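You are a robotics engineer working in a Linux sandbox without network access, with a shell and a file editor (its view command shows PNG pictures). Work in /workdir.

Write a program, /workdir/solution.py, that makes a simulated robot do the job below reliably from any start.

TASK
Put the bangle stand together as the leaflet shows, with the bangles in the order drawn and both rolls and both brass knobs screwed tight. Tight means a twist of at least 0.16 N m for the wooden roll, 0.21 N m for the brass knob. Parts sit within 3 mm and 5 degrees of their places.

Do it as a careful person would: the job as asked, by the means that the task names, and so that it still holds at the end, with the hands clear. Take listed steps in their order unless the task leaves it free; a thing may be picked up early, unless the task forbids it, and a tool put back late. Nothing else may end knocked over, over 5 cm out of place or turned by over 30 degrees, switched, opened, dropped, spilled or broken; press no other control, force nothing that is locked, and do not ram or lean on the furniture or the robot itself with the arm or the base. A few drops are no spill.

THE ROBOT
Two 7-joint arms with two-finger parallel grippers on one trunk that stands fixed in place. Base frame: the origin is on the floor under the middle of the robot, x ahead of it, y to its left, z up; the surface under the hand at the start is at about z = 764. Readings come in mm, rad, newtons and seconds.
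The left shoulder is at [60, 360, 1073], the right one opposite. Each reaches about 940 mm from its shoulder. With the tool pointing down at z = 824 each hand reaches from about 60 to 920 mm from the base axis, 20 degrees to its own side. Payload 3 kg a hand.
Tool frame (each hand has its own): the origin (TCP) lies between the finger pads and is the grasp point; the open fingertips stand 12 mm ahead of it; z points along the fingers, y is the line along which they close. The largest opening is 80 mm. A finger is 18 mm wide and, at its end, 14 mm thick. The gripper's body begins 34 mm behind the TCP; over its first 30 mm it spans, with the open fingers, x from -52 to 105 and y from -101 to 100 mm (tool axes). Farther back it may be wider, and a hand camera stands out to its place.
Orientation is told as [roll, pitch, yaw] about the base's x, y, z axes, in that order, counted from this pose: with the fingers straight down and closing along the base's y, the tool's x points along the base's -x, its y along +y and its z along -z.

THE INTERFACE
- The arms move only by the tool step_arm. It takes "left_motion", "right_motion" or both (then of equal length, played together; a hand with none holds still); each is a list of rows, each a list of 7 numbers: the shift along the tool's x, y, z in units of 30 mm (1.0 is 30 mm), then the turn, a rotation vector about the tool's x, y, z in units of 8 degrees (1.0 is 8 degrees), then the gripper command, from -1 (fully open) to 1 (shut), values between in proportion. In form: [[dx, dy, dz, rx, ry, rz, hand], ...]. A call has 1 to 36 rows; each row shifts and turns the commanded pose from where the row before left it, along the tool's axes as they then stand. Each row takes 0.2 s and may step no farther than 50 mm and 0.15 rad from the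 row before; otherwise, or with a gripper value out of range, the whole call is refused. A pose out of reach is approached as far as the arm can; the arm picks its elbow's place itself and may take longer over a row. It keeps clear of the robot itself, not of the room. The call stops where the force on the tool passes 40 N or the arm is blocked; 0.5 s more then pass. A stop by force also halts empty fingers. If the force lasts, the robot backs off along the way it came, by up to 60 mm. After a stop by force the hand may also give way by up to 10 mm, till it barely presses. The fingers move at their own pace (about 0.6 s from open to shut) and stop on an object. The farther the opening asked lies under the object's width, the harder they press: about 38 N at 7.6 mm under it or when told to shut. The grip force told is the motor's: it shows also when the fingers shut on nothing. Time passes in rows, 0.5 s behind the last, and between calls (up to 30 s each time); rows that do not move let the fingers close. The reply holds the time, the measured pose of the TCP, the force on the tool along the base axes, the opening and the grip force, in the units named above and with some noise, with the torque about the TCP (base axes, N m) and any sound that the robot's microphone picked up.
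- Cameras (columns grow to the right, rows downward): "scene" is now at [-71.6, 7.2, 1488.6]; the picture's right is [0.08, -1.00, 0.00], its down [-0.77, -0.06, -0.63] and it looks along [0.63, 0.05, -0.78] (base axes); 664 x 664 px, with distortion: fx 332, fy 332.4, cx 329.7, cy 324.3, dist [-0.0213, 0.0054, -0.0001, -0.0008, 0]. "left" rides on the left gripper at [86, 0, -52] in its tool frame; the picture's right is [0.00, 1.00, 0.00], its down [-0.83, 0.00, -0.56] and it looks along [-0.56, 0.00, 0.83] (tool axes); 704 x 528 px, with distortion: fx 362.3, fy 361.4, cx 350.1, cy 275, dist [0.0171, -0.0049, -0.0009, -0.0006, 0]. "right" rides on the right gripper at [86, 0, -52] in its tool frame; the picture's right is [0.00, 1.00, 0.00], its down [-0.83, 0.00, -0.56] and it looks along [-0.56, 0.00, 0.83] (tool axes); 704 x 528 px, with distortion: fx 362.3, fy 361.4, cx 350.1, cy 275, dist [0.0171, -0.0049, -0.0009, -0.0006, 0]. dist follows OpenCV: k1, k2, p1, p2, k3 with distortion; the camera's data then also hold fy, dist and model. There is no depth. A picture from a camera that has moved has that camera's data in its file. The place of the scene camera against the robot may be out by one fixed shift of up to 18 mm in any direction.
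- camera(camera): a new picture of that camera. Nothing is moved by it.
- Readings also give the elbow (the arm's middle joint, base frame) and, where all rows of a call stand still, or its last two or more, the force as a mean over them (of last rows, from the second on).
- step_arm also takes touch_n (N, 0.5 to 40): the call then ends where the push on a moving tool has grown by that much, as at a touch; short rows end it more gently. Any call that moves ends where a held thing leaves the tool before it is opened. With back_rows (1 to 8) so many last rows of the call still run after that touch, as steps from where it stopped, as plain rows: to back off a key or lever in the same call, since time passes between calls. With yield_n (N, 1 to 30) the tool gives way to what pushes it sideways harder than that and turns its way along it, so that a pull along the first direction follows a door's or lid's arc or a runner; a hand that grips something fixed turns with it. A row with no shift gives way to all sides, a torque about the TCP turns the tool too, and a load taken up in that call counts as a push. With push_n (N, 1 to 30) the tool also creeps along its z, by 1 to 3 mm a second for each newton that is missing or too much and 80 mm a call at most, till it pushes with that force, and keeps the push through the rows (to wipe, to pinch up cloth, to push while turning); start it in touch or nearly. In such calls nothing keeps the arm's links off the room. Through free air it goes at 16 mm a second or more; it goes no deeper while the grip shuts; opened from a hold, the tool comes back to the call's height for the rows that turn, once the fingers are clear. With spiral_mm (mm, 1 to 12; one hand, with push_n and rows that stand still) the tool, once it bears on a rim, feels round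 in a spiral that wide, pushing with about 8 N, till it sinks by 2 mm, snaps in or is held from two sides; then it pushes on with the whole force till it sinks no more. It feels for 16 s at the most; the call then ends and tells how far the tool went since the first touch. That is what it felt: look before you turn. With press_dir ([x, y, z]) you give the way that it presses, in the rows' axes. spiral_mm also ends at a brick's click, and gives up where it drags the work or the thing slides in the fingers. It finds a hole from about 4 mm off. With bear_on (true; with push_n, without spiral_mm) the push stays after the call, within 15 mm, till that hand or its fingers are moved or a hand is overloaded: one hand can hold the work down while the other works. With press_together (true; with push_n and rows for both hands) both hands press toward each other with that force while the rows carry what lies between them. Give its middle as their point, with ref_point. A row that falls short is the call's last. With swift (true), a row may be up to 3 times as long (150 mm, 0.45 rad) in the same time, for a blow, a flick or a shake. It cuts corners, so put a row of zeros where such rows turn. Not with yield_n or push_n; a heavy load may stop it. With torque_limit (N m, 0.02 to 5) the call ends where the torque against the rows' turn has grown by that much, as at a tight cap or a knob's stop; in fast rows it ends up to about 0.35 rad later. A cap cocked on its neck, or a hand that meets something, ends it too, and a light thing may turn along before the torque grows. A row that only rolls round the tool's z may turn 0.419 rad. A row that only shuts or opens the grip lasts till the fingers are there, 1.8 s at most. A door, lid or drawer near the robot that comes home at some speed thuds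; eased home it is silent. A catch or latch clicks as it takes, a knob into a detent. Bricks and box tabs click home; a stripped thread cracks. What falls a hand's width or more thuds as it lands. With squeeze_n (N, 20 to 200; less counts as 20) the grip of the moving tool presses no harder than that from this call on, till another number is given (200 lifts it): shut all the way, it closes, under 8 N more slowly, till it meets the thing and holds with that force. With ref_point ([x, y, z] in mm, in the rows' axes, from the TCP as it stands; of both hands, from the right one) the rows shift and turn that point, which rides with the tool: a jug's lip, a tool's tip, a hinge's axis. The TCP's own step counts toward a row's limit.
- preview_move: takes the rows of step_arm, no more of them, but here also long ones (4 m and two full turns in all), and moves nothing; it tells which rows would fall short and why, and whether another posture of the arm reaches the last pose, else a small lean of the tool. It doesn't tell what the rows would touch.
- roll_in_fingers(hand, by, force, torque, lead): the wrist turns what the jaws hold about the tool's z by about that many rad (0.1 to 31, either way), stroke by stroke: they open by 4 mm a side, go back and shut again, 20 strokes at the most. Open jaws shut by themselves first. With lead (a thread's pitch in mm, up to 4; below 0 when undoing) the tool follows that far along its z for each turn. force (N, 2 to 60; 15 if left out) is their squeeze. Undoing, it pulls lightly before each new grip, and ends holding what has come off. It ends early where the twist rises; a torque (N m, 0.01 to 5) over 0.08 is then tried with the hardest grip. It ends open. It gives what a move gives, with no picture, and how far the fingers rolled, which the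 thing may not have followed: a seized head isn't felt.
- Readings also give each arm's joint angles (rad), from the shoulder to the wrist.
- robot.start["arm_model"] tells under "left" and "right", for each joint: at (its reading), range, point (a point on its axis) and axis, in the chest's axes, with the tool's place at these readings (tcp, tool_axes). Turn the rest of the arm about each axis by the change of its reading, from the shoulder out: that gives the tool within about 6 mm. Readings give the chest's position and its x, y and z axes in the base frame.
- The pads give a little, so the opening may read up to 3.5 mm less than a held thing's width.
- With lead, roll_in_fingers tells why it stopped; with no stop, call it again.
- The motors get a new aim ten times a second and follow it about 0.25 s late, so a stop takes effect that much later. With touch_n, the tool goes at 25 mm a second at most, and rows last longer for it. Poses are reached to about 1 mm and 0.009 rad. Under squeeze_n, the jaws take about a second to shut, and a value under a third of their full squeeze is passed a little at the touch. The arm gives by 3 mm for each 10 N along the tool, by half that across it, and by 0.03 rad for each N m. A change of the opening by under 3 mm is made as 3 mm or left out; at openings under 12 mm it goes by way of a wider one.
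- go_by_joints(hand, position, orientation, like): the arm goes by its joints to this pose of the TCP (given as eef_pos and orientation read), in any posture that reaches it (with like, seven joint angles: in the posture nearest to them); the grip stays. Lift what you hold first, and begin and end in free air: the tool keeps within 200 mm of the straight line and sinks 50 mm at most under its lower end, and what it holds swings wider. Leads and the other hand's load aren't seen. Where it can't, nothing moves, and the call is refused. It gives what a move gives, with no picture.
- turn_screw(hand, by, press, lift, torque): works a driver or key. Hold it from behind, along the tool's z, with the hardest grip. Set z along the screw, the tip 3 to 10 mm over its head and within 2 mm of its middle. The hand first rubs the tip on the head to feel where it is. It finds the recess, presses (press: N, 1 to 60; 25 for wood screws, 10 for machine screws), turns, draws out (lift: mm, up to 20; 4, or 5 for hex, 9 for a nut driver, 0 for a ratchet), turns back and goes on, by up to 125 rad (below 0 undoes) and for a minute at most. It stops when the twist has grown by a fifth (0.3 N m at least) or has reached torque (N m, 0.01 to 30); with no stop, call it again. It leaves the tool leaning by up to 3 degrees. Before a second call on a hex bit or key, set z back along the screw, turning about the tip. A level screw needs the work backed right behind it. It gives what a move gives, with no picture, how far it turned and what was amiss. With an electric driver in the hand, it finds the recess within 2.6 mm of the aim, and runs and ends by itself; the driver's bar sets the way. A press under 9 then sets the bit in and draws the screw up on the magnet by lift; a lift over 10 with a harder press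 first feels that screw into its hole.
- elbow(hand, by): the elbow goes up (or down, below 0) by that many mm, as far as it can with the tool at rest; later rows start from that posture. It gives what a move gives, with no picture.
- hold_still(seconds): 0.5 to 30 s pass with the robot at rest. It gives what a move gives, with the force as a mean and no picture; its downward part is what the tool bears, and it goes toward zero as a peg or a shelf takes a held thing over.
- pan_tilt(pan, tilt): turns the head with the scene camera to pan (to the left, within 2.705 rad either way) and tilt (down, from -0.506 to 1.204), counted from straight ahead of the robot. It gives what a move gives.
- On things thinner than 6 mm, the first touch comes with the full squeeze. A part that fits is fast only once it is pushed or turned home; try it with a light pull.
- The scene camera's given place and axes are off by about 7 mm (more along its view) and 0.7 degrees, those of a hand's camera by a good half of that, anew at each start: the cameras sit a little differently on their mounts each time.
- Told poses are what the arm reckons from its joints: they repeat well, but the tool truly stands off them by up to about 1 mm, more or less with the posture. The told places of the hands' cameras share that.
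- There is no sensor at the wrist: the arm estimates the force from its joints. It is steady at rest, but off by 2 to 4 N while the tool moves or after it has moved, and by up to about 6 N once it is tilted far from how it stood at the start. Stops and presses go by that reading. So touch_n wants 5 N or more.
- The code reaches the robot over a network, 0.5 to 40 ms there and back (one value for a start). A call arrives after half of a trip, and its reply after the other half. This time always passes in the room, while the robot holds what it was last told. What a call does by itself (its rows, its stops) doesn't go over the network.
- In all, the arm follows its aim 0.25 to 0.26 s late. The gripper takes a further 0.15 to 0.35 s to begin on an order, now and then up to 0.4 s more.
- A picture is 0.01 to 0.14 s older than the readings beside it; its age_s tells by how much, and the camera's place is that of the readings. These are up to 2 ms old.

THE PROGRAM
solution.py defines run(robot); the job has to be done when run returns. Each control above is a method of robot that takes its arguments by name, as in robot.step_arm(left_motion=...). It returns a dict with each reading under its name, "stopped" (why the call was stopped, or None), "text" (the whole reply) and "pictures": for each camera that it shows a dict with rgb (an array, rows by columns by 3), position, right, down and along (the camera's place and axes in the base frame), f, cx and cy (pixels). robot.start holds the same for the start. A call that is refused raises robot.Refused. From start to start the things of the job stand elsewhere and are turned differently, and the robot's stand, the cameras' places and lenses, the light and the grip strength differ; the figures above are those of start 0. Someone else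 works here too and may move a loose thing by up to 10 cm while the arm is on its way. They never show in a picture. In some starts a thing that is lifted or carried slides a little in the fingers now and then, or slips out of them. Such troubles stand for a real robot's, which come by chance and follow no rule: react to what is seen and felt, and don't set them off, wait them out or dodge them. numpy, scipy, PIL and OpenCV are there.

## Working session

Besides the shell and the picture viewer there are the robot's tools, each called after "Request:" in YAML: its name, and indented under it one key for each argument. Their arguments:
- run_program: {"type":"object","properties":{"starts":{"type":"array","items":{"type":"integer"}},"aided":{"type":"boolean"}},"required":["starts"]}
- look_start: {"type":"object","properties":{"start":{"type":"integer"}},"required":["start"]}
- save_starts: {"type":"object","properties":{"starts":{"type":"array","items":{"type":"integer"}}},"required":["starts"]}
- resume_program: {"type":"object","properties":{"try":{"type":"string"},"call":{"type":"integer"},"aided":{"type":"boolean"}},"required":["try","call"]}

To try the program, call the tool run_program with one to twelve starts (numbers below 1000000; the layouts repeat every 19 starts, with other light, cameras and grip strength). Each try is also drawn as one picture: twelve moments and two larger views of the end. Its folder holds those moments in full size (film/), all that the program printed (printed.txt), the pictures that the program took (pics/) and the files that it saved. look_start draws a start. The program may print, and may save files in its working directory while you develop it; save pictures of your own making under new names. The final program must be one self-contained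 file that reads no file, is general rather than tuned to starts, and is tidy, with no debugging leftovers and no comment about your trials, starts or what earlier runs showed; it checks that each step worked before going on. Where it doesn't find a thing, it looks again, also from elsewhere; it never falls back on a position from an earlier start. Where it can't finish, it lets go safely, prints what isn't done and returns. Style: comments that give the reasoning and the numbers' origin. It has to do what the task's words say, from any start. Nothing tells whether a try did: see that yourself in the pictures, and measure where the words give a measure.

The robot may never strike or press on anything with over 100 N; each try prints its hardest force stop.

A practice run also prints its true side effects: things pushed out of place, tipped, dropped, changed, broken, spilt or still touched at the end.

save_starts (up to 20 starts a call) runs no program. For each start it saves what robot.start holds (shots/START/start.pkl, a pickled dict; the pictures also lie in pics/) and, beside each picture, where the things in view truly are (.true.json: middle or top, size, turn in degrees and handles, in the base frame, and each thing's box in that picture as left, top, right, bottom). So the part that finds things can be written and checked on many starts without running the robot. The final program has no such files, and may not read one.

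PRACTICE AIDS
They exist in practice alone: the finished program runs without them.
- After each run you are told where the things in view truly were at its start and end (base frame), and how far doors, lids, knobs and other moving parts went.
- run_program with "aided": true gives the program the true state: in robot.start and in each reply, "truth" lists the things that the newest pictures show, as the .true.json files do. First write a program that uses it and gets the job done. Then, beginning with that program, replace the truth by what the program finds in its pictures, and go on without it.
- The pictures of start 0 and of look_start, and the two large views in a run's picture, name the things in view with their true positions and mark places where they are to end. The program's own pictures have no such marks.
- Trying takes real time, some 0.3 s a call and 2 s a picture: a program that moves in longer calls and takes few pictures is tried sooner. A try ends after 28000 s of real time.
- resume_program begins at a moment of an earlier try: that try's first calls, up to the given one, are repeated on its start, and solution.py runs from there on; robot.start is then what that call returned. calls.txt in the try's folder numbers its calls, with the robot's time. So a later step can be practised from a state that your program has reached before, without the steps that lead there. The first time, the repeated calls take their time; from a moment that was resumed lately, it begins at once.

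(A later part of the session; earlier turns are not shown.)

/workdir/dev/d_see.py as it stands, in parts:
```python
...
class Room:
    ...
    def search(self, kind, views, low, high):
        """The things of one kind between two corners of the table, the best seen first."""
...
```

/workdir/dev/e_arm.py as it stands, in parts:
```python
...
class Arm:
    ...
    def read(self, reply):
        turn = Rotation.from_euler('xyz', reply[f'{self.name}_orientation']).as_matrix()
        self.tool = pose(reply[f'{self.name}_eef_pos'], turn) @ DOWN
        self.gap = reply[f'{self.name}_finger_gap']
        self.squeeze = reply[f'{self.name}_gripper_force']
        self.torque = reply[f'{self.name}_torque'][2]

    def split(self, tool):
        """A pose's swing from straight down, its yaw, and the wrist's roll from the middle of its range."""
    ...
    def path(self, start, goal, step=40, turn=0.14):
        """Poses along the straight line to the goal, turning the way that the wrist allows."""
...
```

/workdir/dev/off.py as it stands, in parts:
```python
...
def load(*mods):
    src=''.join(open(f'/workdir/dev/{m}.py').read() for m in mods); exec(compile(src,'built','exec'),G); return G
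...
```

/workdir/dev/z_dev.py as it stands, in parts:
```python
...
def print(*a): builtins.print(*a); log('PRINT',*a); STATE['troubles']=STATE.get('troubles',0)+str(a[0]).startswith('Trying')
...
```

```bash
cd /workdir/runs; cat > /workdir/dev/relyaw.py <<'EOF'
import sys,re,pickle,glob,numpy as np
for d in sys.argv[1:]:
    L=open(d+'/log.txt').read().split('\n'); step=None; seq=[]; grip=0
    for l in L:
        m=re.search(r'STEP (\w+) (\w+)',l)
        if m and m.group(1) in('roll','knob'):
            if step!=m.groups(): seq=[]
            step=m.groups()
        elif m: step=None
        if not step: continue
        m=re.search(r' g [\d.]+ ([\d.]+) q',l)
        if m and float(m.group(1))>15: grip=float(m.group(1))
        m=re.search(r'look (\d+) ',l)
        if m: n=int(m.group(1))
        if 'torque grew' in l: seq.append('S')
        m=re.search(r'TWIST (\S+)',l)
        if m: seq.append('T'+m.group(1))
        if 'ONSTAND '+step[0] in l:
            try: T=pickle.load(open(f'{d}/v{n:03}.pkl','rb'))['truth']
            except Exception: continue
            b=[t for t in T if t['name'].endswith('base')]
            ks=[t for t in T if t['name'].endswith(step[0]) and t['centre'][2]>830 and t['tilt']<10]
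            if not b or not ks: continue
            k=max(ks,key=lambda t:t['centre'][1]*(1 if step[1]=='left' else -1))
            seq.append(str(int((k['yaw']-b[0]['yaw'])%360)))
        if ' DONE ' in l:
            i=seq.index('S') if 'S' in seq else 0
            print(d[-3:],*step,f'g{grip:.0f}',' '.join(seq[max(0,i-1):])); step=None
EOF
python3 /workdir/dev/relyaw.py 023_* 024_* 025_* 026_* 2>&1 | sort -k2,2 -k4,4
```

```text
234 knob right g22 253 S 209 T0.10 197 S 85 T0.00 69 S 208 T0.46 208
234 knob left g23 301 S 148 T0.26 142 S 142 T0.30 140 S 140 T0.20 138 S 139 T0.20 138 S 137 T0.29 138 S 137 T0.06 137 S 137 T0.06 137 S 136 S 137 T0.07 136 S 136 T0.15 136 S 135 T0.15 136 S 135 T0.16 135 S 135 T0.34 135
268 knob left g23 2 S 228 T0.06 211 318 62 S 56 T0.35 54 S 54 T0.21 54 S 53 T0.22 53 S 53 T0.44 52
239 knob left g24 211 S 58 T0.24 53 S 53 T0.34 53
268 knob right g24 2 S 195 T0.33 193 S 193 T0.34 193
239 knob right g26 357 S 192 T0.28 187 S 187 T0.26 187 S 187 T0.23 186 S 186 T0.28 185 S 185 T0.06 185 S 185 T0.14 184 S 185 T0.23 184 S 184 S 185 T0.24 184 S 184 T0.24 183 S 183 T0.32 183
267 knob left g27 202 S 43 T0.37 41 S 41 T0.30 41
267 knob right g27 11 S 207 T0.28 205 S 205 T0.30 204
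271 knob left g27 303 S 152 T0.43 150 S 150 T0.41 149
271 knob right g27 349 S 198 T0.34 197 S 193 T0.27 193
240 knob left g30 235 S 110 T-0.07 97 208 316 65 S 51 T0.41 49 S 49 T0.30 48
240 knob right g30 96 S 54 T0.12 39 148 250 9 S 264 T0.37 262 S 260 T0.34 259
282 knob right g31 355 S 196 T0.29 195 S 195 T0.39 194
282 knob left g32 204 S 51 T0.33 48 S 48 T0.42 48
235 knob left g33 98 S 13 T-0.00 2 S 291 T0.04 283 S 154 T0.02 141 S 49 T0.40 45
235 knob right g33 57 S 15 T-0.03 2 107 227 S 214 T0.28 207 329 79 187 288 S 189 T0.41 188
254 knob left g37 196 S 53 T0.27 47 S 47 T0.38 45
254 knob right g37 344 S 203 T0.35 197 S 196 T0.45 195
264 knob left g38 206 S 68 T0.17 58 S 54 T0.49 53 S 53 T0.29 52
264 knob right g38 342 S 191 T0.32 190 S 190 T0.15 190 S 188 T0.38 186
242 knob left g41 288 S 137 T0.18 133 S 132 T0.33 132 S 131 T0.28 131
242 knob right g41 72 S 328 T0.06 315 62 168 278 25 134 247 S 212 T0.42 208 S 207 T0.47 206
228 knob left g43 295 S 151 T0.43 145
228 knob right g44 359 S 205 T0.34 201
250 knob left g44 234 S 83 T0.35 78 S 79 T0.45 78
250 knob right g44 355 S 206 T0.38 200 S 201 T0.19 200 S 199 T0.40 199
234 roll right g22 261 S 133 T0.01 118 229 338 87 195 S 160 T0.29 149
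234 roll left g23 140 S 311 T0.42 311
239 roll left g24 144 S 325 T0.29 325
268 roll left g24 146 S 320 T0.24 320 S 320 T0.44 320
268 roll right g24 97 S 269 T0.34 265 S 262 T0.46 262
239 roll right g25 90 S 265 T0.35 266
267 roll left g27 144 S 334 T0.26 323 S 320 T0.38 319
267 roll right g27 333 S 152 T0.30 151 S 149 T0.35 147
271 roll left g27 145 S 329 T0.28 321 S 319 T0.51 316
271 roll right g27 324 S 278 T0.18 265 14 123 231 S 106 T0.43 102 S 102 T0.47 102
240 roll left g30 35 S 341 T-0.03 329 77 S 312 T0.69 312 S 312 T0.30 312
240 roll right g30 74 S 298 T0.10 285 S 260 T0.25 250 S 251 T0.34 248
282 roll left g32 125 S 311 T0.38 306 S 302 T0.40 299
282 roll right g32 21 S 196 T0.35 194 S 194 T0.44 194
235 roll left g33 280 S 34 T-0.09 20 128 S 315 T0.41 310
235 roll right g33 177 S 302 T0.18 288 40 S 357 T0.09 345 95 S 32 T0.17 18 126 S 74 T0.31 71
245 roll left g33 132 S 310 T0.45 311 S 310 T0.48 310
254 roll left g37 172 S 348 T0.44 347 S 348 T0.34 348
254 roll right g37 213 S 117 T0.09 103 211 S 140 T0.33 139 S 139 T0.41 139
263 roll right g38 34 S 342 T0.22 334 S 207 T0.43 207 S 207 T0.33 207
264 roll left g38 157 S 333 T0.47 333 S 333 T0.37 333
264 roll right g38 325 S 140 T0.44 139 S 140 T0.38 140
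263 roll left g39 110 S 299 T0.32 290 S 286 T0.37 287
242 roll left g41 339 S 181 T0.25 168 S 165 T0.44 154
242 roll right g41 181 S 15 T0.30 7 S 1 T0.32 1
244 roll left g42 126 S 73 T0.06 59 S 301 T0.32 301 S 301 T0.42 301
228 roll left g44 327 S 143 T0.47 142
228 roll right g44 178 S 353 T0.28 353
250 roll left g44 140 S 321 T0.28 320 S 316 T0.51 312
250 roll right g44 317 S 129 T0.11 115 222 331 78 S 219 T0.25 207 S 206 T0.33 205
```

```bash
cd /workdir/runs; cat > /workdir/dev/relyaw2.py <<'EOF'
import sys,re,pickle,glob,numpy as np
for d in sys.argv[1:]:
    L=open(d+'/log.txt').read().split('\n'); step=None; seq=[]; grip=0; first=None
    def rel(n,low):
        T=pickle.load(open(f'{d}/v{n:03}.pkl','rb'))['truth']
        b=[t for t in T if t['name'].endswith('base')]
        ks=[t for t in T if t['name'].endswith(step[0]) and t['centre'][2]>830 and t['tilt']<10]
        if not b or not ks: return None
        k=max(ks,key=lambda t:t['centre'][2]+t['centre'][1]*(1 if step[1]=='left' else -1))
        return k['yaw']-b[0]['yaw']
    for l in L:
        m=re.search(r'STEP (\w+) (\w+)',l)
        if m and m.group(1) in('roll','knob'):
            if step!=m.groups(): seq=[]; first=None
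            step=m.groups()
        elif m: step=None
        if not step: continue
        m=re.search(r' g [\d.]+ ([\d.]+) q',l)
        if m and float(m.group(1))>15: grip=float(m.group(1))
        m=re.search(r'look (\d+) ',l)
        if m: n=int(m.group(1))
        if 'CAMEDOWN' in l: first=rel(n,0)
        if 'torque grew' in l: seq.append('S')
        m=re.search(r'TWIST (\S+)',l)
        if m: seq.append('T'+m.group(1))
        if 'ONSTAND '+step[0] in l and first is not None:
            r=rel(n,0)
            if r is not None: seq.append(str(int((first-r+180)%360-180)))
        if ' DONE ' in l:
            i=seq.index('S') if 'S' in seq else 0
            print(d[-3:],*step,f'g{grip:.0f}',' '.join(seq[-14:])); step=None
EOF
python3 /workdir/dev/relyaw2.py 023_* 024_* 025_* 026_* 2>&1 | sort -k2,2 -k4,4
```

```text
234 knob right g22 59 -46 S -2 T0.10 10 S 122 T0.00 138 S -1 T0.46 -1
234 knob left g23 T0.15 8 S 9 T0.15 8 S 9 T0.16 9 S 9 T0.34 9
268 knob left g23 T0.35 1 S 1 T0.21 1 S 2 T0.22 2 S 2 T0.44 3
239 knob left g24 31 -77 -180 63 -42 -154 S -1 T0.24 4 S 4 T0.34 4
268 knob right g24 38 -81 176 58 -49 -164 S 3 T0.33 5 S 5 T0.34 5
239 knob right g26 S 6 S 5 T0.24 6 S 6 T0.24 7 S 7 T0.32 7
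267 knob left g27 35 -85 172 59 -48 -156 S 3 T0.37 5 S 5 T0.30 5
267 knob right g27 25 -84 171 56 -50 -166 S -2 T0.28 0 S 0 T0.30 1
271 knob left g27 34 -75 -180 67 -39 -148 S 3 T0.43 5 S 5 T0.41 6
271 knob right g27 36 -78 174 65 -43 -150 S 1 T0.34 2 S 6 T0.27 6
240 knob left g30 -60 T-0.07 -47 -158 94 -15 S -1 T0.41 1 S 1 T0.30 2
240 knob right g30 -152 T0.12 -137 114 12 -107 S -2 T0.37 0 S 2 T0.34 3
282 knob right g31 36 -82 174 61 -48 -156 S 3 T0.29 4 S 4 T0.39 5
282 knob left g32 32 -78 178 63 -44 -152 S 1 T0.33 4 S 4 T0.42 4
235 knob left g33 T-0.00 44 S 115 T0.04 123 S -108 T0.02 -95 S -3 T0.40 1
235 knob right g33 85 -35 S -22 T0.28 -15 -137 113 5 -96 S 3 T0.41 4
254 knob left g37 33 -75 -180 69 -38 -145 S -2 T0.27 4 S 4 T0.38 6
254 knob right g37 31 -79 175 66 -42 -148 S -7 T0.35 -1 S 0 T0.45 1
264 knob left g38 -43 -151 S -13 T0.17 -3 S 1 T0.49 2 S 2 T0.29 3
264 knob right g38 -41 -148 S 3 T0.32 4 S 4 T0.15 4 S 6 T0.38 8
242 knob left g41 -41 -149 S 2 T0.18 6 S 7 T0.33 7 S 8 T0.28 8
242 knob right g41 149 43 -67 -174 77 -36 S -1 T0.42 3 S 4 T0.47 5
228 knob left g43 -105 144 36 -75 179 72 -37 -145 S -1 T0.43 5
228 knob right g44 -113 138 32 -79 174 64 -45 -154 S 0 T0.34 4
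250 knob left g44 32 -76 174 66 -44 -151 S 0 T0.35 5 S 4 T0.45 5
250 knob right g44 -41 -149 S 0 T0.38 6 S 5 T0.19 6 S 7 T0.40 7
234 roll right g22 -112 S 16 T0.01 31 -80 171 62 -46 S -11 T0.29 0
234 roll left g23 -113 139 27 -81 171 S 0 T0.42 0
239 roll left g24 -112 141 34 -75 176 S -5 T0.29 -5
268 roll left g24 -113 137 29 -76 174 S 0 T0.24 0 S 0 T0.44 0
268 roll right g24 -112 142 30 -82 165 S -7 T0.34 -3 S 0 T0.46 0
239 roll right g25 -113 139 30 -77 176 S 1 T0.35 0
267 roll left g27 -114 139 30 -78 174 S -16 T0.26 -5 S -2 T0.38 -1
267 roll right g27 -112 140 30 -78 174 S -5 T0.30 -4 S -2 T0.35 0
271 roll left g27 -114 138 27 -81 170 S -14 T0.28 -6 S -4 T0.51 -1
271 roll right g27 -175 T0.18 -162 89 -20 -128 S -3 T0.43 1 S 1 T0.47 1
240 roll left g30 -82 S -28 T-0.03 -16 -124 S 1 T0.69 1 S 1 T0.30 1
240 roll right g30 -79 174 S -50 T0.10 -37 S -12 T0.25 -2 S -3 T0.34 0
282 roll left g32 -112 138 31 -76 174 S -12 T0.38 -7 S -3 T0.40 0
282 roll right g32 -112 142 34 -77 174 S -1 T0.35 1 S 1 T0.44 1
235 roll left g33 -113 137 30 S -84 T-0.09 -70 -178 S -5 T0.41 0
235 roll right g33 S 66 T0.09 78 -32 S 31 T0.17 45 -63 S -11 T0.31 -8
245 roll left g33 -111 140 32 -75 179 S 1 T0.45 0 S 1 T0.48 1
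254 roll left g37 -113 140 31 -77 176 S 0 T0.44 1 S 0 T0.34 0
254 roll right g37 -75 S 21 T0.09 35 -73 S -2 T0.33 -1 S -1 T0.41 -1
263 roll right g38 -79 173 S -135 T0.22 -127 S 0 T0.43 0 S 0 T0.33 0
264 roll left g38 -112 140 31 -76 176 S 0 T0.47 0 S 0 T0.37 0
264 roll right g38 -113 139 30 -78 174 S -1 T0.44 0 S -1 T0.38 -1
263 roll left g39 -112 141 31 -76 176 S -13 T0.32 -4 S 0 T0.37 -1
242 roll left g41 -112 139 31 -77 175 S -27 T0.25 -14 S -11 T0.44 0
242 roll right g41 -113 138 30 -79 173 S -21 T0.30 -13 S -7 T0.32 -7
244 roll left g42 -76 175 S -132 T0.06 -118 S 0 T0.32 0 S 0 T0.42 0
228 roll left g44 -113 138 31 -77 175 S -1 T0.47 0
228 roll right g44 -113 139 31 -77 175 S 0 T0.28 0
250 roll left g44 -112 139 31 -79 172 S -9 T0.28 -8 S -4 T0.51 0
250 roll right g44 76 T0.11 90 -17 -126 127 S -14 T0.25 -2 S -1 T0.33 0
```

```bash
cd /workdir; md5sum solution.py
```

```text
d80e83024357f79dc3e1594c8b382e73  solution.py
```

Request:
run_program:
  starts: [307,313,315,320]

```text
start 307: the program ran to its end; ended at 1777 s after 1286 calls; force stops 0; side effects: none; picture: runs/036_start307/film.png
truly, at the start (base frame, mm): bangle stand base middle [545.0, 20.0, 789.0], turned -90.0 degrees; top bar middle [693.0, -10.0, 779.0], turned 71.0 degrees; red bangle middle [560.0, -160.0, 780.0], turned -90.0 degrees; yellow bangle middle [470.0, 295.0, 780.0], turned -90.0 degrees; green bangle middle [414.0, -331.0, 780.0], turned 75.0 degrees; blue bangle middle [560.0, 200.0, 780.0], turned -90.0 degrees; white bangle middle [414.0, -176.0, 780.0], turned -11.0 degrees; purple bangle middle [565.0, 295.0, 780.0], turned -90.0 degrees; wooden roll middle [727.0, 237.0, 794.0], turned -61.0 degrees; wooden roll middle [655.0, -145.0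, 817.0], turned -90.0 degrees; brass knob middle [655.0, 270.0, 783.0], turned -90.0 degrees; brass knob middle [655.0, -230.0, 783.0], turned -90.0 degrees; rubber mallet middle [660.0, -450.0, 793.0], turned 6.0 degrees; bangle stand kit board middle [580.0, 20.0, 768.0], turned -90.0 degrees; right tool box catch middle [638.0, -627.0, 896.0], turned to 0.0 degrees (shut 0.0, open 100.0)
truly, at the end (base frame, mm): bangle stand base middle [551.0, 18.0, 789.0], turned -94.0 degrees; top bar middle [551.0, 19.0, 865.0], turned 86.0 degrees; red bangle middle [554.0, 76.0, 800.0], turned -147.0 degrees; yellow bangle middle [554.0, 76.0, 814.0], turned -162.0 degrees; green bangle middle [555.0, 77.0, 828.0], turned -169.0 degrees; blue bangle middle [547.0, -38.0, 800.0], turned -130.0 degrees; white bangle middle [547.0, -39.0, 814.0], turned 63.0 degrees; purple bangle middle [547.0, -39.0, 828.0], turned -164.0 degrees; wooden roll middle [555.0, 76.0, 838.0], turned -78.0 degrees; wooden roll middle [547.0, -40.0, 838.0], turned 112.0 degrees; brass knob middle [555.0, 76.0, 882.0], turned 49.0 degrees; brass knob middle [547.0, -40.0, 882.0], turned 144.0 degrees; yellow t-shirt middle [377.0, -627.0, 775.0], its own corners (two of the hem, then the upper outer ends) [[486.0, -600.0, 777.0], [485.0, -675.0, 772.0], [406.0, -694.0, 773.0], [406.0, -564.0, 775.0]], the middle of its top edge [488.0, -623.0, 773.0], 29% lying open; right tool box catch middle [638.0, -627.0, 896.0], turned to 0.0 degrees (shut 0.0, open 100.0)
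truly, parts that move: right tool box catch turns from 0 (shut) to 100 (open) degrees: 0 at the start, 0 to 0 on the way, 0 at the end
Trying again, as the roll slipped out of the fingers.
Trying again, as the roll slipped out of the fingers.
Trying again, as the left arm was stopped on its way (stopped in row 1 (left hand): the held thing left the tool; the commanded pose is now the measured one).
The left roll took twists of 0.3 0.59 N m.
The right roll took twists of 0.28 0.42 N m.
Trying again, as the white bangle slipped out of the fingers.
Trying again, as the green bangle slipped out of the fingers.
The left knob took twists of 0.4 0.32 N m.
Trying again, as the knob slipped out of the fingers.
The right knob took twists of 0.32 0.28 N m.

start 313: the program ran to its end; ended at 1479 s after 1119 calls; force stops 0; side effects: none; picture: runs/036_start313/film.png
truly, at the start (base frame, mm): bangle stand base middle [645.0, 20.0, 789.0], turned -90.0 degrees; top bar middle [765.0, 20.0, 779.0], turned -90.0 degrees; red bangle middle [660.0, -160.0, 780.0], turned -90.0 degrees; yellow bangle middle [570.0, 295.0, 780.0], turned -90.0 degrees; green bangle middle [439.0, -153.0, 771.0], turned -161.0 degrees; blue bangle middle [660.0, 200.0, 780.0], turned -90.0 degrees; white bangle middle [505.0, -275.0, 779.0], turned -93.0 degrees; purple bangle middle [665.0, 295.0, 780.0], turned -90.0 degrees; wooden roll middle [826.0, 184.0, 794.0], turned 74.0 degrees; wooden roll middle [826.0, -21.0, 794.0], turned -106.0 degrees; brass knob middle [755.0, 270.0, 783.0], turned -90.0 degrees; brass knob middle [755.0, -230.0, 783.0], turned -90.0 degrees; bangle stand kit board middle [680.0, 20.0, 768.0], turned -90.0 degrees; bangle stand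 leaflet middle [970.0, 100.0, 897.0], turned -90.0 degrees
truly, at the end (base frame, mm): bangle stand base middle [648.0, 21.0, 789.0], turned -90.0 degrees; top bar middle [647.0, 22.0, 865.0], turned -90.0 degrees; red bangle middle [647.0, 80.0, 800.0], turned -136.0 degrees; yellow bangle middle [647.0, 79.0, 814.0], turned -158.0 degrees; green bangle middle [647.0, 79.0, 828.0], turned -155.0 degrees; blue bangle middle [647.0, -35.0, 800.0], turned -116.0 degrees; white bangle middle [648.0, -35.0, 814.0], turned 11.0 degrees; purple bangle middle [647.0, -35.0, 828.0], turned -86.0 degrees; wooden roll middle [648.0, 79.0, 838.0], turned -96.0 degrees; wooden roll middle [648.0, -37.0, 838.0], turned 35.0 degrees; brass knob middle [648.0, 79.0, 882.0], turned 56.0 degrees; brass knob middle [648.0, -37.0, 882.0], turned 108.0 degrees; yellow t-shirt middle [476.0, -628.0, 775.0], its own corners (two of the hem, then the upper outer ends) [[586.0, -600.0, 777.0], [585.0, -675.0, 772.0], [506.0, -694.0, 773.0], [506.0, -564.0, 775.0]], the middle of its top edge [588.0, -623.0, 773.0], 29% lying open
truly, parts that move: right tool box catch turns from 0 (shut) to 100 (open) degrees: 0 at the start, 0 to 0 on the way, 0 at the end
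The left roll took twists of 0.28 0.36 N m.
The right roll took twists of 0.28 0.26 N m.
The left knob took twists of 0.3 0.44 N m.
The right knob took twists of 0.32 0.26 0.25 0.33 N m.

start 315: the program ran to its end; ended at 1595 s after 1224 calls; force stops 0; side effects: none; picture: runs/036_start315/film.png
truly, at the start (base frame, mm): bangle stand base middle [692.0, -28.0, 789.0], turned -89.0 degrees; top bar middle [812.0, -26.0, 779.0], turned -89.0 degrees; red bangle middle [711.0, -208.0, 780.0], turned -89.0 degrees; yellow bangle middle [611.0, 245.0, 780.0], turned -89.0 degrees; green bangle middle [538.0, -177.0, 776.0], turned 87.0 degrees; blue bangle middle [703.0, 152.0, 780.0], turned -89.0 degrees; white bangle middle [544.0, -286.0, 777.0], turned -78.0 degrees; purple bangle middle [706.0, 247.0, 780.0], turned -89.0 degrees; wooden roll middle [880.0, 109.0, 794.0], turned -33.0 degrees; wooden roll middle [845.0, -188.0, 794.0], turned -122.0 degrees; brass knob middle [797.0, 224.0, 783.0], turned -89.0 degrees; brass knob middle [808.0, -276.0, 783.0], turned -89.0 degrees; bangle stand kit board middle [727.0, -28.0, 768.0], turned -89.0 degrees
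truly, at the end (base frame, mm): bangle stand base middle [697.0, -26.0, 789.0], turned -89.0 degrees; top bar middle [696.0, -26.0, 865.0], turned -90.0 degrees; red bangle middle [696.0, 32.0, 800.0], turned -127.0 degrees; yellow bangle middle [698.0, 31.0, 814.0], turned -156.0 degrees; green bangle middle [697.0, 32.0, 828.0], turned 18.0 degrees; blue bangle middle [698.0, -84.0, 800.0], turned -121.0 degrees; white bangle middle [698.0, -84.0, 814.0], turned -15.0 degrees; purple bangle middle [697.0, -83.0, 828.0], turned -94.0 degrees; wooden roll middle [697.0, 32.0, 838.0], turned -126.0 degrees; wooden roll middle [698.0, -84.0, 838.0], turned 168.0 degrees; brass knob middle [697.0, 32.0, 882.0], turned -2.0 degrees; brass knob middle [698.0, -84.0, 882.0], turned 102.0 degrees; yellow t-shirt middle [526.0, -678.0, 775.0], its own corners (two of the hem, then the upper outer ends) [[636.0, -650.0, 777.0], [635.0, -725.0, 772.0], [556.0, -744.0, 773.0], [555.0, -614.0, 775.0]], the middle of its top edge [638.0, -673.0, 773.0], 29% lying open
truly, parts that move: right tool box catch turns from 0 (shut) to 100 (open) degrees: 0 at the start, 0 to 0 on the way, 0 at the end
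The left roll took twists of 0.44 0.28 N m.
The right roll took twists of 0.18 0.38 0.32 N m.
Trying again, as the bar slipped out of the fingers.
Trying again, as the knob slipped out of the fingers.
The left knob took twists of 0.3 0.4 N m.
The right knob took twists of 0.37 0.28 N m.

start 320: the program ran to its end; ended at 1445 s after 1133 calls; force stops 0; side effects: none; picture: runs/036_start320/film.png
truly, at the start (base frame, mm): bangle stand base middle [545.0, -30.0, 789.0], turned -90.0 degrees; top bar middle [687.0, -29.0, 779.0], turned 45.0 degrees; red bangle middle [560.0, -210.0, 780.0], turned -90.0 degrees; yellow bangle middle [470.0, 245.0, 780.0], turned -90.0 degrees; green bangle middle [450.0, -354.0, 780.0], turned 69.0 degrees; blue bangle middle [560.0, 150.0, 780.0], turned -90.0 degrees; white bangle middle [316.0, -276.0, 771.0], turned -89.0 degrees; purple bangle middle [565.0, 245.0, 780.0], turned -90.0 degrees; wooden roll middle [719.0, 90.0, 794.0], turned -79.0 degrees; wooden roll middle [700.0, -182.0, 794.0], turned -32.0 degrees; brass knob middle [655.0, 220.0, 783.0], turned -90.0 degrees; brass knob middle [655.0, -280.0, 783.0], turned -90.0 degrees; bangle stand kit board middle [580.0, -30.0, 768.0], turned -90.0 degrees; bangle stand leaflet middle [907.0, 72.0, 897.0], turned -83.0 degrees; blue cloth middle [800.0, 445.0, 776.0], its own corners [[755.0, 493.0, 767.0], [751.0, 484.0, 773.0], [735.0, 474.0, 773.0], [753.0, 492.0, 785.0]], 29% lying open
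truly, at the end (base frame, mm): bangle stand base middle [547.0, -28.0, 789.0], turned -90.0 degrees; top bar middle [548.0, -27.0, 865.0], turned 90.0 degrees; red bangle middle [547.0, 30.0, 800.0], turned -127.0 degrees; yellow bangle middle [546.0, 30.0, 814.0], turned -144.0 degrees; green bangle middle [546.0, 30.0, 828.0], turned 154.0 degrees; blue bangle middle [548.0, -86.0, 800.0], turned -47.0 degrees; white bangle middle [547.0, -85.0, 814.0], turned -24.0 degrees; purple bangle middle [547.0, -85.0, 828.0], turned -174.0 degrees; wooden roll middle [547.0, 30.0, 838.0], turned -149.0 degrees; wooden roll middle [547.0, -86.0, 838.0], turned 170.0 degrees; brass knob middle [547.0, 30.0, 882.0], turned -45.0 degrees; brass knob middle [547.0, -86.0, 882.0], turned 108.0 degrees; yellow t-shirt middle [376.0, -678.0, 775.0], its own corners (two of the hem, then the upper outer ends) [[486.0, -650.0, 777.0], [485.0, -725.0, 772.0], [406.0, -744.0, 773.0], [405.0, -614.0, 775.0]], the middle of its top edge [488.0, -673.0, 773.0], 29% lying open
truly, parts that move: right tool box catch turns from 0 (shut) to 100 (open) degrees: 0 at the start, 0 to 0 on the way, 0 at the end
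The left roll took twists of 0.3 0.34 N m.
The right roll took twists of 0.2 0.36 0.38 N m.
Trying again, as the fingers did not get the yellow bangle.
The left knob took twists of 0.14 0.48 0.35 N m.
The right knob took twists of 0.4 0.34 N m.
```

```bash
cd /workdir; md5sum solution.py; ls runs | tail -4; ls runs/036_start307 runs/036_start307/film | head -40; ls runs/036_start307/pics | tail -4
```

```text
d80e83024357f79dc3e1594c8b382e73  solution.py
036_start307
036_start313
036_start315
036_start320
runs/036_start307:
calls.txt
film
film.png
pics
printed.txt
solution.py

runs/036_start307/film:
00_0s.png
01_63s.png
02_110s.png
03_190s.png
04_287s.png
05_438s.png
06_604s.png
07_924s.png
08_1079s.png
09_1265s.png
10_1558s.png
11_1777s.png
985_left.json
985_left.png
993_right.json
993_right.png
```

View /workdir/runs/036_start307/film.png

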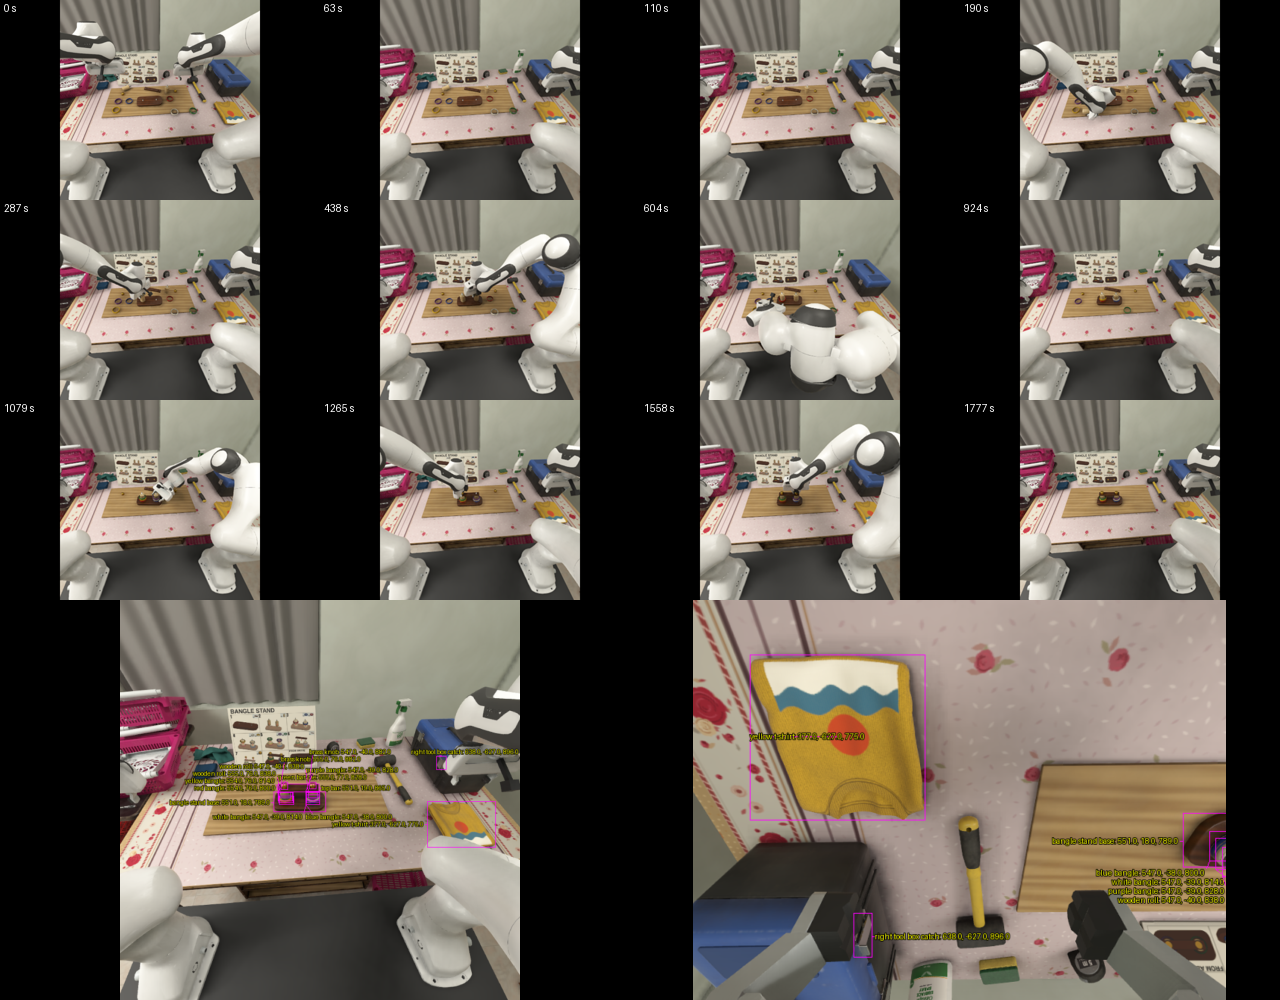

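```bash
cd /workdir; cat > dev/last.py <<'EOF'
import sys,glob,os
from PIL import Image,ImageDraw
ds=sys.argv[1:]; M=Image.new('RGB',(704*2,528*((len(ds)+1)//2)))
for i,d in enumerate(ds):
    f=max(glob.glob(d+'/pics/*.png'),key=lambda p:int(os.path.basename(p).split('_')[0]))
    im=Image.open(f).convert('RGB'); ImageDraw.Draw(im).text((5,5),d[-8:]+' '+os.path.basename(f),fill=(255,255,0)); M.paste(im,(704*(i%2),528*(i//2)))
M.save('/workdir/v/m.png')
EOF
mkdir -p v; python3 dev/last.py runs/036_*
```

```text
(no output)
```

View /workdir/v/m.png

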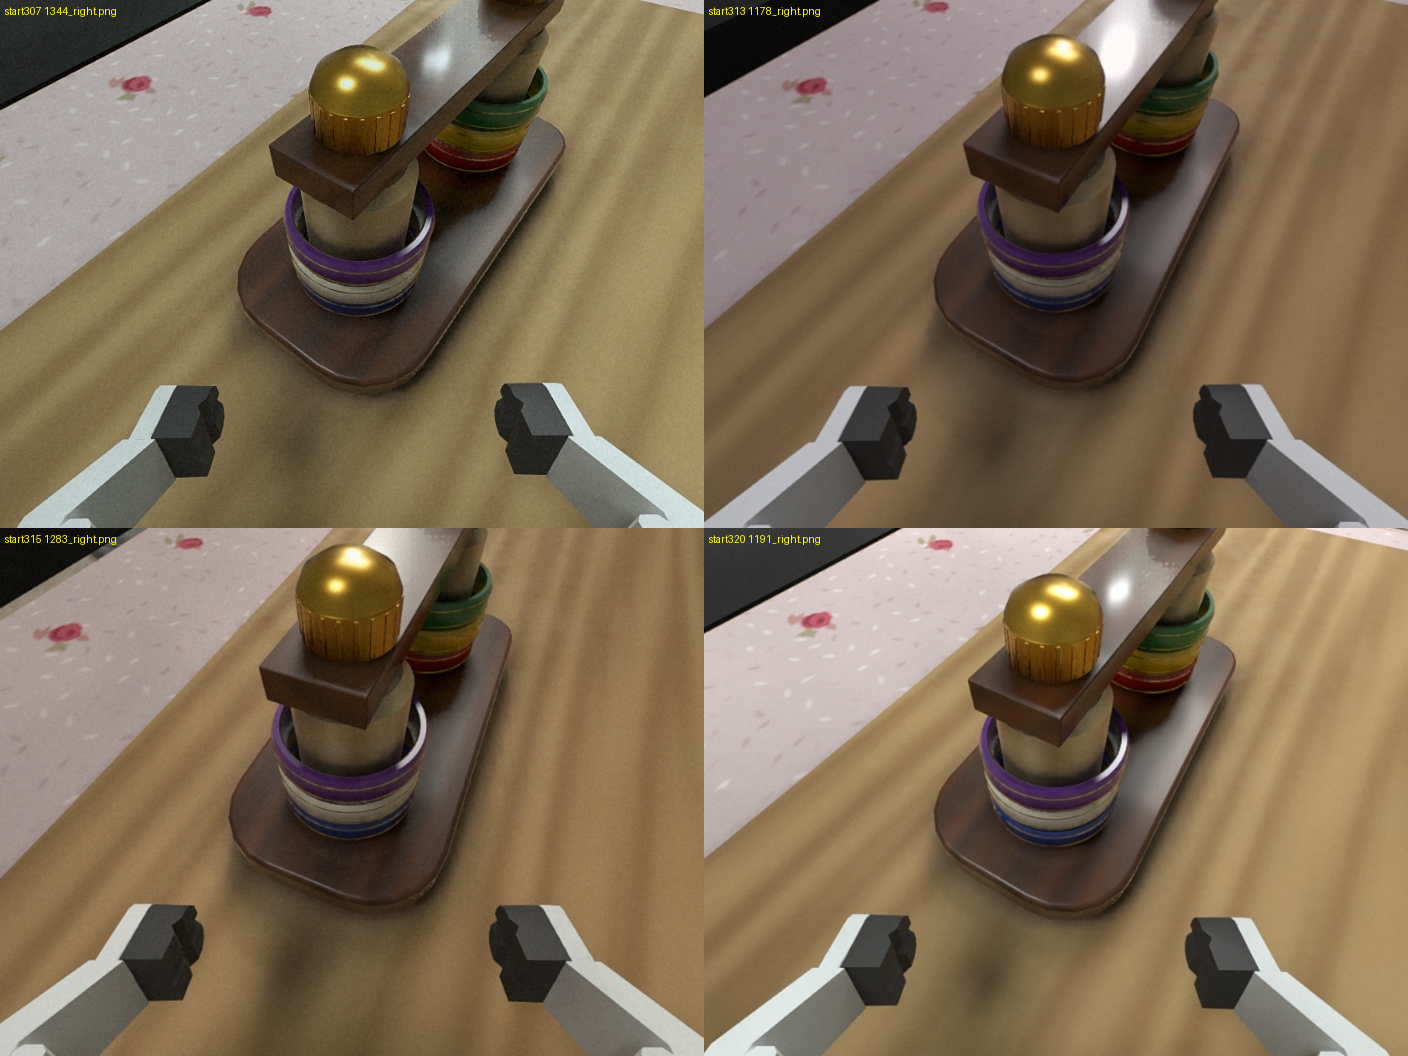

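Request:
run_program:
  starts: [308,310,316,321]

```text
start 308: the program ran to its end; ended at 1502 s after 1134 calls; force stops 0; side effects: none; picture: runs/037_start308/film.png
truly, at the start (base frame, mm): bangle stand base middle [545.0, -30.0, 789.0], turned -90.0 degrees; top bar middle [707.0, -109.0, 779.0], turned -112.0 degrees; red bangle middle [560.0, -210.0, 780.0], turned -90.0 degrees; yellow bangle middle [470.0, 245.0, 780.0], turned -90.0 degrees; green bangle middle [476.0, -364.0, 780.0], turned 41.0 degrees; blue bangle middle [560.0, 150.0, 780.0], turned -90.0 degrees; white bangle middle [361.0, -217.0, 771.0], turned 96.0 degrees; purple bangle middle [565.0, 245.0, 780.0], turned -90.0 degrees; wooden roll middle [730.0, 175.0, 794.0], turned 146.0 degrees; wooden roll middle [739.0, -255.0, 794.0], turned -118.0 degrees; brass knob middle [655.0, 220.0, 783.0], turned -90.0 degrees; brass knob middle [655.0, -280.0, 783.0], turned -90.0 degrees; bangle stand kit board middle [580.0, -30.0, 768.0], turned -90.0 degrees; bangle stand leaflet middle [874.0, 52.0, 897.0], turned -89.0 degrees; rubber mallet middle [660.0, -500.0, 793.0], turned 6.0 degrees; right tool box catch middle [638.0, -677.0, 896.0], turned to 0.0 degrees (shut 0.0, open 100.0)
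truly, at the end (base frame, mm): bangle stand base middle [550.0, -38.0, 789.0], turned -92.0 degrees; top bar middle [549.0, -38.0, 865.0], turned -92.0 degrees; red bangle middle [552.0, 21.0, 800.0], turned -115.0 degrees; yellow bangle middle [552.0, 20.0, 814.0], turned -168.0 degrees; green bangle middle [552.0, 20.0, 828.0], turned 142.0 degrees; blue bangle middle [548.0, -95.0, 800.0], turned -46.0 degrees; white bangle middle [548.0, -95.0, 814.0], turned 54.0 degrees; purple bangle middle [548.0, -96.0, 828.0], turned -175.0 degrees; wooden roll middle [552.0, 20.0, 838.0], turned 28.0 degrees; wooden roll middle [548.0, -96.0, 838.0], turned 148.0 degrees; brass knob middle [552.0, 20.0, 882.0], turned -51.0 degrees; brass knob middle [548.0, -96.0, 882.0], turned 108.0 degrees; yellow t-shirt middle [376.0, -678.0, 775.0], its own corners (two of the hem, then the upper outer ends) [[486.0, -650.0, 777.0], [485.0, -725.0, 772.0], [406.0, -744.0, 773.0], [405.0, -614.0, 775.0]], the middle of its top edge [488.0, -673.0, 773.0], 29% lying open
truly, parts that move: right tool box catch turns from 0 (shut) to 100 (open) degrees: 0 at the start, 0 to 0 on the way, 0 at the end
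The left roll took twists of 0.3 0.52 N m.
The right roll took twists of 0.31 0.5 N m.
The left knob took twists of 0.34 0.37 N m.
The right knob took twists of 0.37 0.26 N m.

start 310: the program ran to its end; ended at 1569 s after 1226 calls; force stops 0; side effects: none; picture: runs/037_start310/film.png
truly, at the start (base frame, mm): bangle stand base middle [595.0, 20.0, 789.0], turned -90.0 degrees; top bar middle [785.0, 204.0, 779.0], turned 84.0 degrees; red bangle middle [610.0, -160.0, 780.0], turned -90.0 degrees; yellow bangle middle [520.0, 295.0, 780.0], turned -90.0 degrees; green bangle middle [559.0, -267.0, 780.0], turned 111.0 degrees; blue bangle middle [610.0, 200.0, 780.0], turned -90.0 degrees; white bangle middle [493.0, -142.0, 780.0], turned 100.0 degrees; purple bangle middle [615.0, 295.0, 780.0], turned -90.0 degrees; wooden roll middle [774.0, 26.0, 794.0], turned -41.0 degrees; wooden roll middle [693.0, -5.0, 794.0], turned 116.0 degrees; brass knob middle [705.0, 270.0, 783.0], turned -90.0 degrees; brass knob middle [705.0, -230.0, 783.0], turned -90.0 degrees; bangle stand kit board middle [630.0, 20.0, 768.0], turned -90.0 degrees; rubber mallet middle [710.0, -450.0, 793.0], turned 6.0 degrees
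truly, at the end (base frame, mm): bangle stand base middle [599.0, 20.0, 789.0], turned -91.0 degrees; top bar middle [599.0, 19.0, 865.0], turned 89.0 degrees; red bangle middle [600.0, 78.0, 800.0], turned -141.0 degrees; yellow bangle middle [600.0, 78.0, 814.0], turned -72.0 degrees; green bangle middle [600.0, 79.0, 828.0], turned 117.0 degrees; blue bangle middle [598.0, -38.0, 800.0], turned -127.0 degrees; white bangle middle [598.0, -37.0, 814.0], turned 163.0 degrees; purple bangle middle [598.0, -37.0, 828.0], turned -172.0 degrees; wooden roll middle [600.0, 78.0, 838.0], turned -121.0 degrees; wooden roll middle [598.0, -38.0, 838.0], turned -9.0 degrees; brass knob middle [600.0, 78.0, 882.0], turned 48.0 degrees; brass knob middle [598.0, -38.0, 882.0], turned 103.0 degrees; yellow t-shirt middle [426.0, -628.0, 775.0], its own corners (two of the hem, then the upper outer ends) [[536.0, -600.0, 777.0], [535.0, -675.0, 772.0], [456.0, -694.0, 773.0], [456.0, -564.0, 775.0]], the middle of its top edge [538.0, -623.0, 773.0], 29% lying open; right tool box catch middle [688.0, -627.0, 896.0], turned to 0.0 degrees (shut 0.0, open 100.0)
truly, parts that move: right tool box catch turns from 0 (shut) to 100 (open) degrees: 0 at the start, 0 to 0 on the way, 0 at the end
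The left roll took twists of 0.44 0.22 N m.
The right roll took twists of 0.44 0.44 N m.
The left knob took twists of 0.34 0.34 N m.
The right knob took twists of 0.41 0.28 N m.

start 316: the program ran to its end; ended at 1617 s after 1223 calls; force stops 0; side effects: none; picture: runs/037_start316/film.png
truly, at the start (base frame, mm): bangle stand base middle [595.0, -30.0, 789.0], turned -90.0 degrees; top bar middle [763.0, -44.0, 779.0], turned 112.0 degrees; red bangle middle [610.0, -210.0, 780.0], turned -90.0 degrees; yellow bangle middle [520.0, 245.0, 780.0], turned -90.0 degrees; green bangle middle [436.0, -280.0, 776.0], turned 20.0 degrees; blue bangle middle [610.0, 150.0, 780.0], turned -90.0 degrees; white bangle middle [419.0, -183.0, 771.0], turned -55.0 degrees; purple bangle middle [615.0, 245.0, 780.0], turned -90.0 degrees; wooden roll middle [775.0, 188.0, 794.0], turned 39.0 degrees; wooden roll middle [712.0, -225.0, 794.0], turned -125.0 degrees; brass knob middle [705.0, 220.0, 783.0], turned -90.0 degrees; brass knob middle [705.0, -280.0, 783.0], turned -90.0 degrees; rubber mallet middle [710.0, -500.0, 793.0], turned 6.0 degrees; bangle stand kit board middle [630.0, -30.0, 768.0], turned -90.0 degrees; right tool box catch middle [688.0, -677.0, 896.0], turned to 0.0 degrees (shut 0.0, open 100.0); bangle stand leaflet middle [939.0, 77.0, 897.0], turned -91.0 degrees
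truly, at the end (base frame, mm): bangle stand base middle [600.0, -27.0, 789.0], turned -89.0 degrees; top bar middle [599.0, -28.0, 865.0], turned 92.0 degrees; red bangle middle [599.0, 30.0, 800.0], turned -123.0 degrees; yellow bangle middle [599.0, 31.0, 814.0], turned -159.0 degrees; green bangle middle [599.0, 30.0, 828.0], turned 131.0 degrees; blue bangle middle [601.0, -86.0, 800.0], turned -137.0 degrees; white bangle middle [601.0, -85.0, 814.0], turned 7.0 degrees; purple bangle middle [601.0, -85.0, 828.0], turned -167.0 degrees; wooden roll middle [599.0, 31.0, 838.0], turned -133.0 degrees; wooden roll middle [601.0, -85.0, 838.0], turned 158.0 degrees; brass knob middle [599.0, 31.0, 882.0], turned -37.0 degrees; brass knob middle [601.0, -85.0, 882.0], turned 99.0 degrees; yellow t-shirt middle [426.0, -678.0, 775.0], its own corners (two of the hem, then the upper outer ends) [[536.0, -650.0, 777.0], [535.0, -725.0, 772.0], [456.0, -744.0, 773.0], [455.0, -614.0, 775.0]], the middle of its top edge [538.0, -673.0, 773.0], 29% lying open; right tool box catch middle [688.0, -677.0, 896.0], turned to 0.0 degrees (shut 0.0, open 100.0)
truly, parts that move: right tool box catch turns from 0 (shut) to 100 (open) degrees: 0 at the start, 0 to 0 on the way, 0 at the end
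The left roll took twists of 0.32 0.44 N m.
The right roll took twists of 0.46 0.33 N m.
The left knob took twists of 0.3 0.24 0.36 N m.
The right knob took twists of 0.32 0.2 0.38 N m.

start 321: the program ran to its end; ended at 1616 s after 1288 calls; force stops 0; side effects: none; picture: runs/037_start321/film.png
truly, at the start (base frame, mm): bangle stand base middle [645.0, -80.0, 789.0], turned -90.0 degrees; top bar middle [812.0, -120.0, 779.0], turned 112.0 degrees; red bangle middle [660.0, -260.0, 780.0], turned -90.0 degrees; yellow bangle middle [570.0, 195.0, 780.0], turned -90.0 degrees; green bangle middle [587.0, -425.0, 780.0], turned -74.0 degrees; blue bangle middle [660.0, 100.0, 780.0], turned -90.0 degrees; white bangle middle [530.0, -241.0, 780.0], turned -45.0 degrees; purple bangle middle [665.0, 195.0, 780.0], turned -90.0 degrees; wooden roll middle [757.0, 35.0, 794.0], turned -68.0 degrees; wooden roll middle [797.0, -267.0, 794.0], turned 11.0 degrees; brass knob middle [755.0, 170.0, 783.0], turned -90.0 degrees; brass knob middle [755.0, -330.0, 783.0], turned -90.0 degrees; bangle stand kit board middle [680.0, -80.0, 768.0], turned -90.0 degrees
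truly, at the end (base frame, mm): bangle stand base middle [652.0, -73.0, 789.0], turned -93.0 degrees; top bar middle [651.0, -73.0, 865.0], turned 86.0 degrees; red bangle middle [655.0, -15.0, 800.0], turned -129.0 degrees; yellow bangle middle [656.0, -15.0, 814.0], turned -157.0 degrees; green bangle middle [656.0, -15.0, 828.0], turned 22.0 degrees; blue bangle middle [649.0, -131.0, 800.0], turned -68.0 degrees; white bangle middle [649.0, -131.0, 814.0], turned 27.0 degrees; purple bangle middle [648.0, -132.0, 828.0], turned -168.0 degrees; wooden roll middle [655.0, -15.0, 838.0], turned -130.0 degrees; wooden roll middle [649.0, -131.0, 838.0], turned 50.0 degrees; brass knob middle [655.0, -15.0, 882.0], turned -39.0 degrees; brass knob middle [649.0, -131.0, 882.0], turned 96.0 degrees; yellow t-shirt middle [476.0, -728.0, 775.0], its own corners (two of the hem, then the upper outer ends) [[586.0, -700.0, 777.0], [585.0, -775.0, 772.0], [506.0, -794.0, 773.0], [505.0, -664.0, 775.0]], the middle of its top edge [588.0, -723.0, 773.0], 29% lying open
truly, parts that move: right tool box catch turns from 0 (shut) to 100 (open) degrees: 0 at the start, 0 to 0 on the way, 0 at the end
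The left roll took twists of 0.26 0.44 N m.
The right roll took twists of 0.44 0.43 N m.
The left knob took twists of 0.29 0.36 N m.
The right knob took twists of 0.25 0.22 0.37 0.31 N m.
```

```bash
cd /workdir; md5sum solution.py; python3 dev/last.py runs/037_*; python3 -c "
used=[304,312,314,317,307,313,315,320,308,310,316,321]
print([s for s in range(304,323) if s not in used])"
```

```text
d80e83024357f79dc3e1594c8b382e73  solution.py
[305, 306, 309, 311, 318, 319, 322]
```

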